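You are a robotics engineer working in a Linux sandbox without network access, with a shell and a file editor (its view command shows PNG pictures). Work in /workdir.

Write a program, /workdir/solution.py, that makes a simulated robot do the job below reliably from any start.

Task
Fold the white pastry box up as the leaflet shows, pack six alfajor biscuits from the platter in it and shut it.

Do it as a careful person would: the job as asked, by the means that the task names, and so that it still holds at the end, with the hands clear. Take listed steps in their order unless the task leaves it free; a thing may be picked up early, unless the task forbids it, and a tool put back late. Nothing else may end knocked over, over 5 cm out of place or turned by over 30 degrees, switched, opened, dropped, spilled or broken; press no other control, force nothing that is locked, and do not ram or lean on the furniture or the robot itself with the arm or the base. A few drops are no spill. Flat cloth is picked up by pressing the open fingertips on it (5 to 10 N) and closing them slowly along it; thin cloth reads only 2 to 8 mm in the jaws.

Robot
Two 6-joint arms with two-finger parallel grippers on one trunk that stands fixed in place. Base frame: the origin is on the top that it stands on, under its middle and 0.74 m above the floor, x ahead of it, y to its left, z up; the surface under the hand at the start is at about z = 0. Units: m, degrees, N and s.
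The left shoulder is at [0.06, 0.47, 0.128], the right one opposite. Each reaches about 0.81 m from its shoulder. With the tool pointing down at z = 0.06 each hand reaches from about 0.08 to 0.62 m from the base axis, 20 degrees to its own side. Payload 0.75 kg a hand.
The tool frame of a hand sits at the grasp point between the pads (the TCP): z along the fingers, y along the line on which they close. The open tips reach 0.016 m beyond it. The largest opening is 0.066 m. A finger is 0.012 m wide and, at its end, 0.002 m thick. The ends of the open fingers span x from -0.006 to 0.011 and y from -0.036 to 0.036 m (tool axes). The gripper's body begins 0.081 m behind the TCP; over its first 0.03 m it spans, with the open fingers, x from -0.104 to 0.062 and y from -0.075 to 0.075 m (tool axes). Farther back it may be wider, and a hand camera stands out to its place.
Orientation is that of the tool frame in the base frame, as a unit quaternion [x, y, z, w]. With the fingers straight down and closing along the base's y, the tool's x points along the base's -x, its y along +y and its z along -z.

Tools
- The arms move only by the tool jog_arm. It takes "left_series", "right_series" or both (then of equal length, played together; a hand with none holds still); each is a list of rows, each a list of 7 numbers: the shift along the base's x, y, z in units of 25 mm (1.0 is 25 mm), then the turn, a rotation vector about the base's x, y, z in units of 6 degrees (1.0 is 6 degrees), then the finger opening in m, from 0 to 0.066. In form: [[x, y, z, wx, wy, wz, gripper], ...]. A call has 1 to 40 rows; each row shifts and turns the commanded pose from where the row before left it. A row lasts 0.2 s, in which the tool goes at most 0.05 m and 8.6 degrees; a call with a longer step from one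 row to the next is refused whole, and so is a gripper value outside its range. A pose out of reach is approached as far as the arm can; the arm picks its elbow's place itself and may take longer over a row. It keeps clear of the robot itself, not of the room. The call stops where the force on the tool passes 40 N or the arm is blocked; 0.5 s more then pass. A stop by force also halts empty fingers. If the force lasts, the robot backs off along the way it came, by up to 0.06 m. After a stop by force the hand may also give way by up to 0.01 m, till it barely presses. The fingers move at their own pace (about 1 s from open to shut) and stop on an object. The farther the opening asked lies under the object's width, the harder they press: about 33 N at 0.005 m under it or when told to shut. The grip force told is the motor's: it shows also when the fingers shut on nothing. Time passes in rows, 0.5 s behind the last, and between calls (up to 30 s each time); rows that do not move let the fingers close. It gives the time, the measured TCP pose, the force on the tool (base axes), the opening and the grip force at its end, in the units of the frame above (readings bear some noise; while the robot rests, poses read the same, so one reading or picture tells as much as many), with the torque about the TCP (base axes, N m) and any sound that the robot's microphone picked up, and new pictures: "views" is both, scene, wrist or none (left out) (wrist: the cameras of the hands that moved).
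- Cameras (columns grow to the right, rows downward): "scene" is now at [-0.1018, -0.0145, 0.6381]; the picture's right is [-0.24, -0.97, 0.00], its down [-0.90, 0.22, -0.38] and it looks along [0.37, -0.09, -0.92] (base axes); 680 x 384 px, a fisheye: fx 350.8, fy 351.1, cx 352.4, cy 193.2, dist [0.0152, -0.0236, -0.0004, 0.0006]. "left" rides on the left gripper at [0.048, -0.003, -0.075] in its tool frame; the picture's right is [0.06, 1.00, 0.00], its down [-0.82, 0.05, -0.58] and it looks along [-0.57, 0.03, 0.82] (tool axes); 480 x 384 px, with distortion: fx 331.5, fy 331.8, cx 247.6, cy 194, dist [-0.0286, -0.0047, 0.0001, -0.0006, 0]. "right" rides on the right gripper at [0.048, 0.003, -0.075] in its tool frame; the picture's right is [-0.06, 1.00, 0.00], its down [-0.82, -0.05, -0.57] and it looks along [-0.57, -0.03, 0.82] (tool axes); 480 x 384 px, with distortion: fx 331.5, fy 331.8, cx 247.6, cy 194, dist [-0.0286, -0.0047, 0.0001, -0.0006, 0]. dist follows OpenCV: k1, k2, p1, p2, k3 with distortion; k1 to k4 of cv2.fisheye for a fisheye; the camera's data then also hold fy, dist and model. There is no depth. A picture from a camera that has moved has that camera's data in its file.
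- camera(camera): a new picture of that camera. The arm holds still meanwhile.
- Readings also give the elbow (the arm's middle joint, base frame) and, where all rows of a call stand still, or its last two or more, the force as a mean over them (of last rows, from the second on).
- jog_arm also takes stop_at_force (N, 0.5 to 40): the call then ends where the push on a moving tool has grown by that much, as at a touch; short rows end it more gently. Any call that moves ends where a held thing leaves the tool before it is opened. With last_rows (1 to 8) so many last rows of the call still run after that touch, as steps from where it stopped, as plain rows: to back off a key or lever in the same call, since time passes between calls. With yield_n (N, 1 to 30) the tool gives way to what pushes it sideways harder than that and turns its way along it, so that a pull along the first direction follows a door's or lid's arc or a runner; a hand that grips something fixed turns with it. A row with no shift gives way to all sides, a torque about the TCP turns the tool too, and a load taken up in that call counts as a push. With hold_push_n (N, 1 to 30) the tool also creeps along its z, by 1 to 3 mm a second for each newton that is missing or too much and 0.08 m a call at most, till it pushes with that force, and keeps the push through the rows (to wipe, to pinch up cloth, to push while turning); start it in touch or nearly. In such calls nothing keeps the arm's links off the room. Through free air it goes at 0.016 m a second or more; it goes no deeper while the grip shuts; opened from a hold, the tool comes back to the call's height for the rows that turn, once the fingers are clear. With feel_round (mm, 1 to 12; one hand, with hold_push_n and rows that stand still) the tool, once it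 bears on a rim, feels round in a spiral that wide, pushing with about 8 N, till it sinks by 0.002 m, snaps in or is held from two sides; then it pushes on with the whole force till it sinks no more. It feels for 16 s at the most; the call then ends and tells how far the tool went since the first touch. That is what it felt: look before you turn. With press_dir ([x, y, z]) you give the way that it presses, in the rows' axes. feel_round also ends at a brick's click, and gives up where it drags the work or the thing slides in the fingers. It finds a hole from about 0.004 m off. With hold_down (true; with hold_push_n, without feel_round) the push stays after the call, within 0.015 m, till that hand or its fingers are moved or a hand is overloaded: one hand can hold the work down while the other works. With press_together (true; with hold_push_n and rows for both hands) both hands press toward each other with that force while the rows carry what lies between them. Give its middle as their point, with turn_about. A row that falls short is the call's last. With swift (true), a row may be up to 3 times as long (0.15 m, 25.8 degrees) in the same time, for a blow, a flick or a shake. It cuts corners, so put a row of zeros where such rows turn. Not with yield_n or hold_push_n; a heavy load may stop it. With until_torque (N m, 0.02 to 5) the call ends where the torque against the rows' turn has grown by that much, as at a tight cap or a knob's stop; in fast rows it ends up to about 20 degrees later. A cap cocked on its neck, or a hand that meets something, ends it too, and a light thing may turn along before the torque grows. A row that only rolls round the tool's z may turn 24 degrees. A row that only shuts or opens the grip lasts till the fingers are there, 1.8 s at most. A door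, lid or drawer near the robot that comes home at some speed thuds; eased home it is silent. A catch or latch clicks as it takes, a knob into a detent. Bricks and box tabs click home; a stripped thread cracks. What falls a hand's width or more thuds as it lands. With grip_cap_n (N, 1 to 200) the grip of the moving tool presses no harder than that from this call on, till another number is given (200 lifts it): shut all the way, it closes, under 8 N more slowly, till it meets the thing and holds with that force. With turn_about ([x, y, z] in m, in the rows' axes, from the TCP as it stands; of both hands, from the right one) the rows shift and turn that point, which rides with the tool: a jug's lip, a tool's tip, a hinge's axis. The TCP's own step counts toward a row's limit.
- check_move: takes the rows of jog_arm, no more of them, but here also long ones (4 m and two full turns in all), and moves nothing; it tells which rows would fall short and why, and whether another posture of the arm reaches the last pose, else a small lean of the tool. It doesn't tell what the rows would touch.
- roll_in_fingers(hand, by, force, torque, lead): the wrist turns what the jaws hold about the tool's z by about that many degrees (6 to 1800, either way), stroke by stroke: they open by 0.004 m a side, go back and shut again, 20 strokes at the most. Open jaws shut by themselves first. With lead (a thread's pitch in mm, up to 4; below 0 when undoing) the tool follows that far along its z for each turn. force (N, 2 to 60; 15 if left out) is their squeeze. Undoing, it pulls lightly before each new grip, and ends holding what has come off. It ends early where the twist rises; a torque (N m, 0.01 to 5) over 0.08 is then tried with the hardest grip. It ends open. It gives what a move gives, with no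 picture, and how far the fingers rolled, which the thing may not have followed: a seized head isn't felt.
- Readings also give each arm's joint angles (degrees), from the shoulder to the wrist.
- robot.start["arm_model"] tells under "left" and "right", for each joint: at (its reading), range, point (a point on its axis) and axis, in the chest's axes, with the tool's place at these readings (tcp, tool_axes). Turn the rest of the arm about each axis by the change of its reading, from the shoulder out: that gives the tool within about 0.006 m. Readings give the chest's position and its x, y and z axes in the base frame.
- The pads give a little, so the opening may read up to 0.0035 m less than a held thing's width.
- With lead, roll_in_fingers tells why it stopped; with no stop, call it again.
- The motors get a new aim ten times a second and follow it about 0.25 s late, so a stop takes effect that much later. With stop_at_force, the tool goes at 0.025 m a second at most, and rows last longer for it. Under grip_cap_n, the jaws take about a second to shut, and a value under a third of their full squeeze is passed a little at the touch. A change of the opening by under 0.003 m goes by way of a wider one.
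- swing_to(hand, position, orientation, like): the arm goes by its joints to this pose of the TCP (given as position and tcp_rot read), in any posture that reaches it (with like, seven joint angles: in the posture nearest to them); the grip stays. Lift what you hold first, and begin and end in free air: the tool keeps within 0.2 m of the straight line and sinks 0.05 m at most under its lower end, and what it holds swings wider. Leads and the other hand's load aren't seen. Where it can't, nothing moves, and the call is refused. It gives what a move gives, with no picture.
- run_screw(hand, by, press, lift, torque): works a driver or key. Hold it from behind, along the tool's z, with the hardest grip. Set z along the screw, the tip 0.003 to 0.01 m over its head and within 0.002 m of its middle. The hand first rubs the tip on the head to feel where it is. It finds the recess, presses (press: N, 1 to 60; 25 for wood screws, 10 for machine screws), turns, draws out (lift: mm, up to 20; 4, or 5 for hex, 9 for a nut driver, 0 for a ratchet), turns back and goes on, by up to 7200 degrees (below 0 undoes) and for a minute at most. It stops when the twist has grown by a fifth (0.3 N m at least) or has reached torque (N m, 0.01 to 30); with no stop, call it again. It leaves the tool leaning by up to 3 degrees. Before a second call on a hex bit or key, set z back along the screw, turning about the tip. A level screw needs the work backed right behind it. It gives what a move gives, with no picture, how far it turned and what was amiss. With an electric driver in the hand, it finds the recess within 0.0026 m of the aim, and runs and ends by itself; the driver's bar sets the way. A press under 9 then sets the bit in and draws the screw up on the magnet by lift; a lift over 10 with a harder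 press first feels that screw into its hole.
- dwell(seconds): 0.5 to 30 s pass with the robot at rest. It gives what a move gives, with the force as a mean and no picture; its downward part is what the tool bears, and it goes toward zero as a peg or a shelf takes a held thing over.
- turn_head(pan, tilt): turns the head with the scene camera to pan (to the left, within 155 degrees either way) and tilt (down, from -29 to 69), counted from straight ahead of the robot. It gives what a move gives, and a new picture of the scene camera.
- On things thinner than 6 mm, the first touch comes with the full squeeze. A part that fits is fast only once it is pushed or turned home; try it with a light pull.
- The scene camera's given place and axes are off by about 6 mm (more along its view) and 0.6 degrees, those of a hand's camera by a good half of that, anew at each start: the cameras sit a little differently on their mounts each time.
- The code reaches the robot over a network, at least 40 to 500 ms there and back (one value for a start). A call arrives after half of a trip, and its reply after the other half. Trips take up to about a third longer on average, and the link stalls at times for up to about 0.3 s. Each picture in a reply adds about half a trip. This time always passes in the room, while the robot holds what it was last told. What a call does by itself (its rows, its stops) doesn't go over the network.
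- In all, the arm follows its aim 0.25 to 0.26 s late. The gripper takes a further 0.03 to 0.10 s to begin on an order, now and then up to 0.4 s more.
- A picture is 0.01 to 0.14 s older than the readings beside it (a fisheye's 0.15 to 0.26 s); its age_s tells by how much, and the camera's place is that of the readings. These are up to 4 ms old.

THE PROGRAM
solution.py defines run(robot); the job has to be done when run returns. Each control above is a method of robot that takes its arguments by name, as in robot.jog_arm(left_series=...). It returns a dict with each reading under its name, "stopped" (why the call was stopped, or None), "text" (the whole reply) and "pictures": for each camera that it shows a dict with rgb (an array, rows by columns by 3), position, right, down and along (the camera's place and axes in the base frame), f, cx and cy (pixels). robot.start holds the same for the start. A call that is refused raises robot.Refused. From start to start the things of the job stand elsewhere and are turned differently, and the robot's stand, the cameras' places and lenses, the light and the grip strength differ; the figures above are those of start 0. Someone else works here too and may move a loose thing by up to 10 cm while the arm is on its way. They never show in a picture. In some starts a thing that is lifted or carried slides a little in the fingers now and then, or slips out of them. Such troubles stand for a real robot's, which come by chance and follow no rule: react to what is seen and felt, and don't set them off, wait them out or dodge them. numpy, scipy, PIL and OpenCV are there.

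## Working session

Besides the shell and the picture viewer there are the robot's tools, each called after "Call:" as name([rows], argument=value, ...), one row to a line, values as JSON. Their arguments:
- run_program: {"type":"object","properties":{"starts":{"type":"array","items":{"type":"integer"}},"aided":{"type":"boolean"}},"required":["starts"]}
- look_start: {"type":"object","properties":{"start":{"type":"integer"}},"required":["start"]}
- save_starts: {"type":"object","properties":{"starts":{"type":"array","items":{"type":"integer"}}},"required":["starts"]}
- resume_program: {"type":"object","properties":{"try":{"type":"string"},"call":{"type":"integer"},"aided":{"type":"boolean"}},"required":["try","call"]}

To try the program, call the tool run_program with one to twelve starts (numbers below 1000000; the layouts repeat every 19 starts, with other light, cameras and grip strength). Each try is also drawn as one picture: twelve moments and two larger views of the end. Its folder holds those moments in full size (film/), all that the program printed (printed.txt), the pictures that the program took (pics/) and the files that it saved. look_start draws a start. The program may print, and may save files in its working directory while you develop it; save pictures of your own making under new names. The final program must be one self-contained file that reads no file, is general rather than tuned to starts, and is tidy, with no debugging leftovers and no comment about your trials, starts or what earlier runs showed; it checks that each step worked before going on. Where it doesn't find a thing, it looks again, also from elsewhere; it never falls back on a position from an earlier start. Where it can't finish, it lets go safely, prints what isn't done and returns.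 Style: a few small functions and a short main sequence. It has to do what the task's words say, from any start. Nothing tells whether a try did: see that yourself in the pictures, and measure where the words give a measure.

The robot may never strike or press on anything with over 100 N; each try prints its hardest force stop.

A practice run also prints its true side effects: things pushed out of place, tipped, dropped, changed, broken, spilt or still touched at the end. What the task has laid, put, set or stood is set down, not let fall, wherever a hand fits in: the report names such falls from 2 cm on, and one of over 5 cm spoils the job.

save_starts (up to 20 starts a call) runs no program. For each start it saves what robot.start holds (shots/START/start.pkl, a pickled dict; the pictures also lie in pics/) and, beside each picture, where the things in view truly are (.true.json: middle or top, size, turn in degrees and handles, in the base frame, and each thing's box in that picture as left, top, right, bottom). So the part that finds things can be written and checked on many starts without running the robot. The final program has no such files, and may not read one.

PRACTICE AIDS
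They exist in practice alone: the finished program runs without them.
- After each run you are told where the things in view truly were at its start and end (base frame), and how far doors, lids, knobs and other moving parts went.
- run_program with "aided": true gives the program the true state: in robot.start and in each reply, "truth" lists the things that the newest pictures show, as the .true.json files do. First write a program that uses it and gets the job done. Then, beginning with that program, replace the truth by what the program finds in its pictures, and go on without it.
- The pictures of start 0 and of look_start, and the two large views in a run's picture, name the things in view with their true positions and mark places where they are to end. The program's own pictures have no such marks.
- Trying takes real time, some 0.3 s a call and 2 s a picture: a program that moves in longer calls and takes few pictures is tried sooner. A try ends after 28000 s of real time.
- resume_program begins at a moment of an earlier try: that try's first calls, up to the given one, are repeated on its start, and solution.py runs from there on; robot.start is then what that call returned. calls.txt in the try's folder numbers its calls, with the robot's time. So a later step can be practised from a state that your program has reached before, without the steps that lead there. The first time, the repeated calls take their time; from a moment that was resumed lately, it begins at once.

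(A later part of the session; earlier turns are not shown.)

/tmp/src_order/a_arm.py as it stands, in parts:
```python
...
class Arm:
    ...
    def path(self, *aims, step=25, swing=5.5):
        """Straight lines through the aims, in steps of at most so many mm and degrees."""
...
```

```bash
cd /workdir; grep -n -i -E "open\(|imwrite|imread|\.save\(|pickle|truth|debug|TODO|trial|earlier run|start [0-9]" solution.py; python3 -m py_compile solution.py && echo compiles; tail -60 solution.py
```

```text
503:        trials, scores = [array.copy(), *random.normal(array, spread * width, (300, len(array)))], []
504:        for array[:] in trials:
506:        array[:] = trials[np.argmax(scores)]
compiles


def fold_tray(rig):
    """Sides up, ears in, and the front wall over the ears."""
    for side, place in (('far', FIRST_PLACE), ('near', TRAY_PLACE)):
        work(rig, place, fold_side, [side], {f'{side} side': 70}, side_ways(side))
    for end in ('back', 'front'):
        for side in SIDES:
            ear = f'{side} {end} ear'
            work(rig, TRAY_PLACE, fold_ear, [side, end], {ear: 70}, sweep(f'{side} side'), sweep(ear))
    work(rig, TRAY_PLACE, square_sides, [], {'far side': 80, 'near side': 80})
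    lock_front(rig)
    rig.box.angle.update({f'{side} {part}': 90 for side in SIDES for part in ('side', 'front ear')})


def fold_lid(rig):
    """The back wall, then the wings and the flap of the lid; the box ends on its tray, ready to be packed."""
    work(rig, WING_PLACE, fold_back, [], {'back wall': 32}, BACK_WAYS)
    for side in SIDES:
        work(rig, WING_PLACE, fold_wing, [side], {f'{side} wing': 80}, BACK_WAYS, sweep(f'{side} wing'))
    work(rig, LID_PLACE, fold_flap, [], {'flap': 30}, BACK_WAYS, sweep('flap'))
    for _ in range(5):
        if rig.box.angle['floor'] == 0:
            return
        rig.attempt(lower_tray, choices=[BACK_WAYS, sweep('flap')])
    raise Trouble('the tray will not lie flat')


def shut(rig):
    """Swings the lid over and presses it home, till a picture shows that it stays level."""
    box, pressed, rig.effort = rig.box, False, -1
    for _ in range(8):
        nearly = box.angle['back wall'] + box.angle['lid'] > 150
        if nearly and pressed and lid_angle(box, rig.scene) >= 88:
            return
        rig.effort = min(2, rig.effort + (not nearly))
        rig.attempt(press_lid if nearly else shut_lid, choices=[SHUT_WAYS, sweep('flap')])
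        pressed = nearly
    raise Trouble('the lid will not stay shut')


def get_ready(rig):
    """Calibrates well enough to slide the blank to the working place, and there in full."""
    calibrate(rig, 3)
    bring_box(rig, FIRST_PLACE)
    calibrate(rig, len(SURVEY))


def run(robot):
    """Each action ends with the hands empty and clear of the box, so the job can be left after any of them."""
    left = {get_ready: 'squaring the blank up', fold_tray: 'folding the tray', fold_lid: 'folding the lid',
            pack: 'packing the biscuits', shut: 'shutting the box'}
    try:
        rig = begin(robot)
        for step in list(left):
            step(rig)
            del left[step]
        print('The box is folded, packed with six biscuits and shut.')
    except (Trouble, robot.Refused) as trouble:
        print(f'Stopped: {trouble}. Not done: {", ".join(left.values())}.')
```

```bash
cd /workdir; cat > /tmp/sheet2.py <<'E'
import glob, os
from PIL import Image, ImageDraw
W,H=320,230
for s,lo in ((114,295),(115,295),(127,310)):
    ps=[p for p in sorted(glob.glob(f'runs/069_start{s}/pics/*.png')) if int(os.path.basename(p)[:3])>=lo][:-2]
    ps=ps[-24:]
    sheet=Image.new('RGB',(W*6,H*((len(ps)+5)//6)))
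    for i,p in enumerate(ps):
        im=Image.open(p).convert('RGB')
        if 'scene' in p: im=im.crop((150,60,500,320))
        im=im.resize((W,H))
        ImageDraw.Draw(im).text((4,4),f'{s} '+os.path.basename(p),fill=(255,0,0))
        sheet.paste(im,(i%6*W,i//6*H))
    sheet.save(f'view/lost_{s}.png')
E
python3 /tmp/sheet2.py
```

```text
(no output)
```

View /workdir/view/lost_114.png

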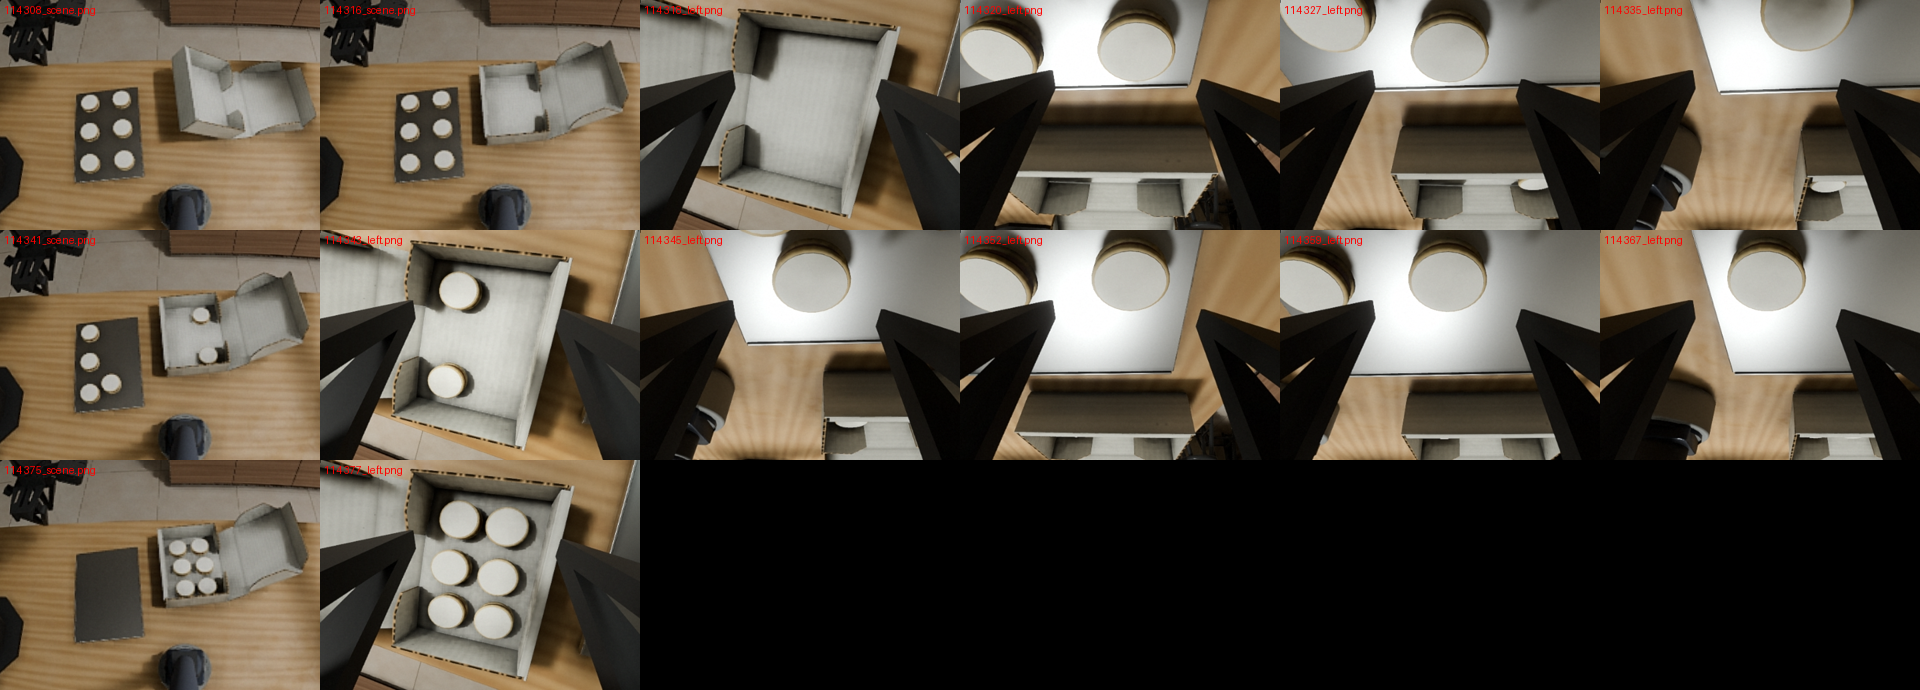

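View /workdir/view/lost_115.png

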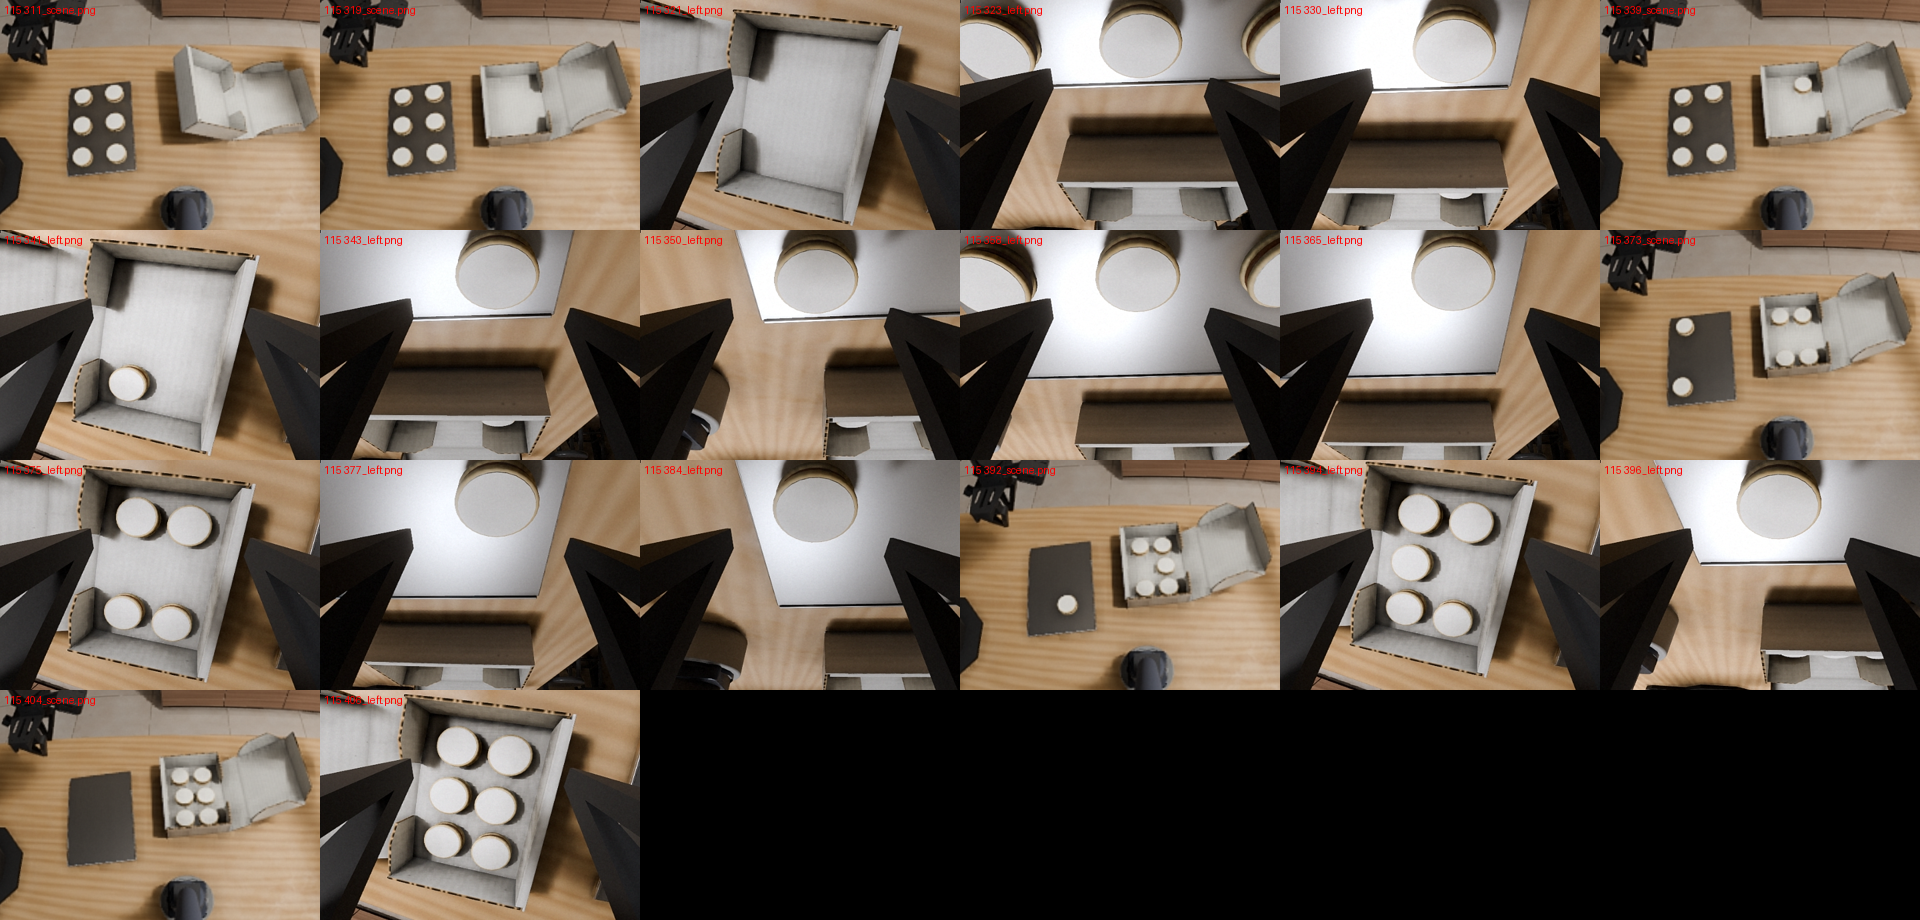

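View /workdir/view/lost_127.png

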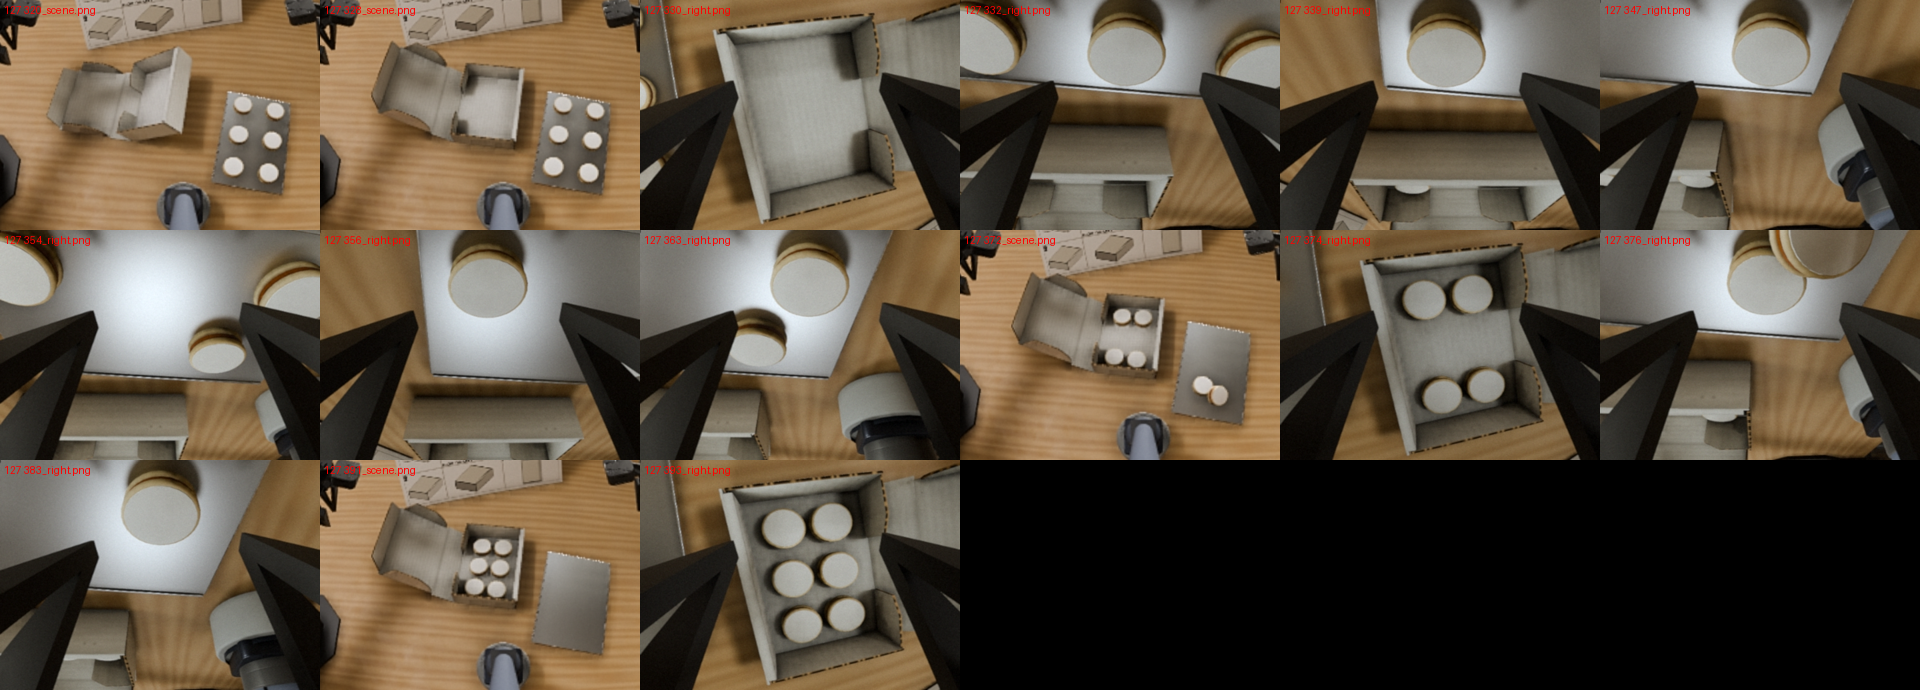

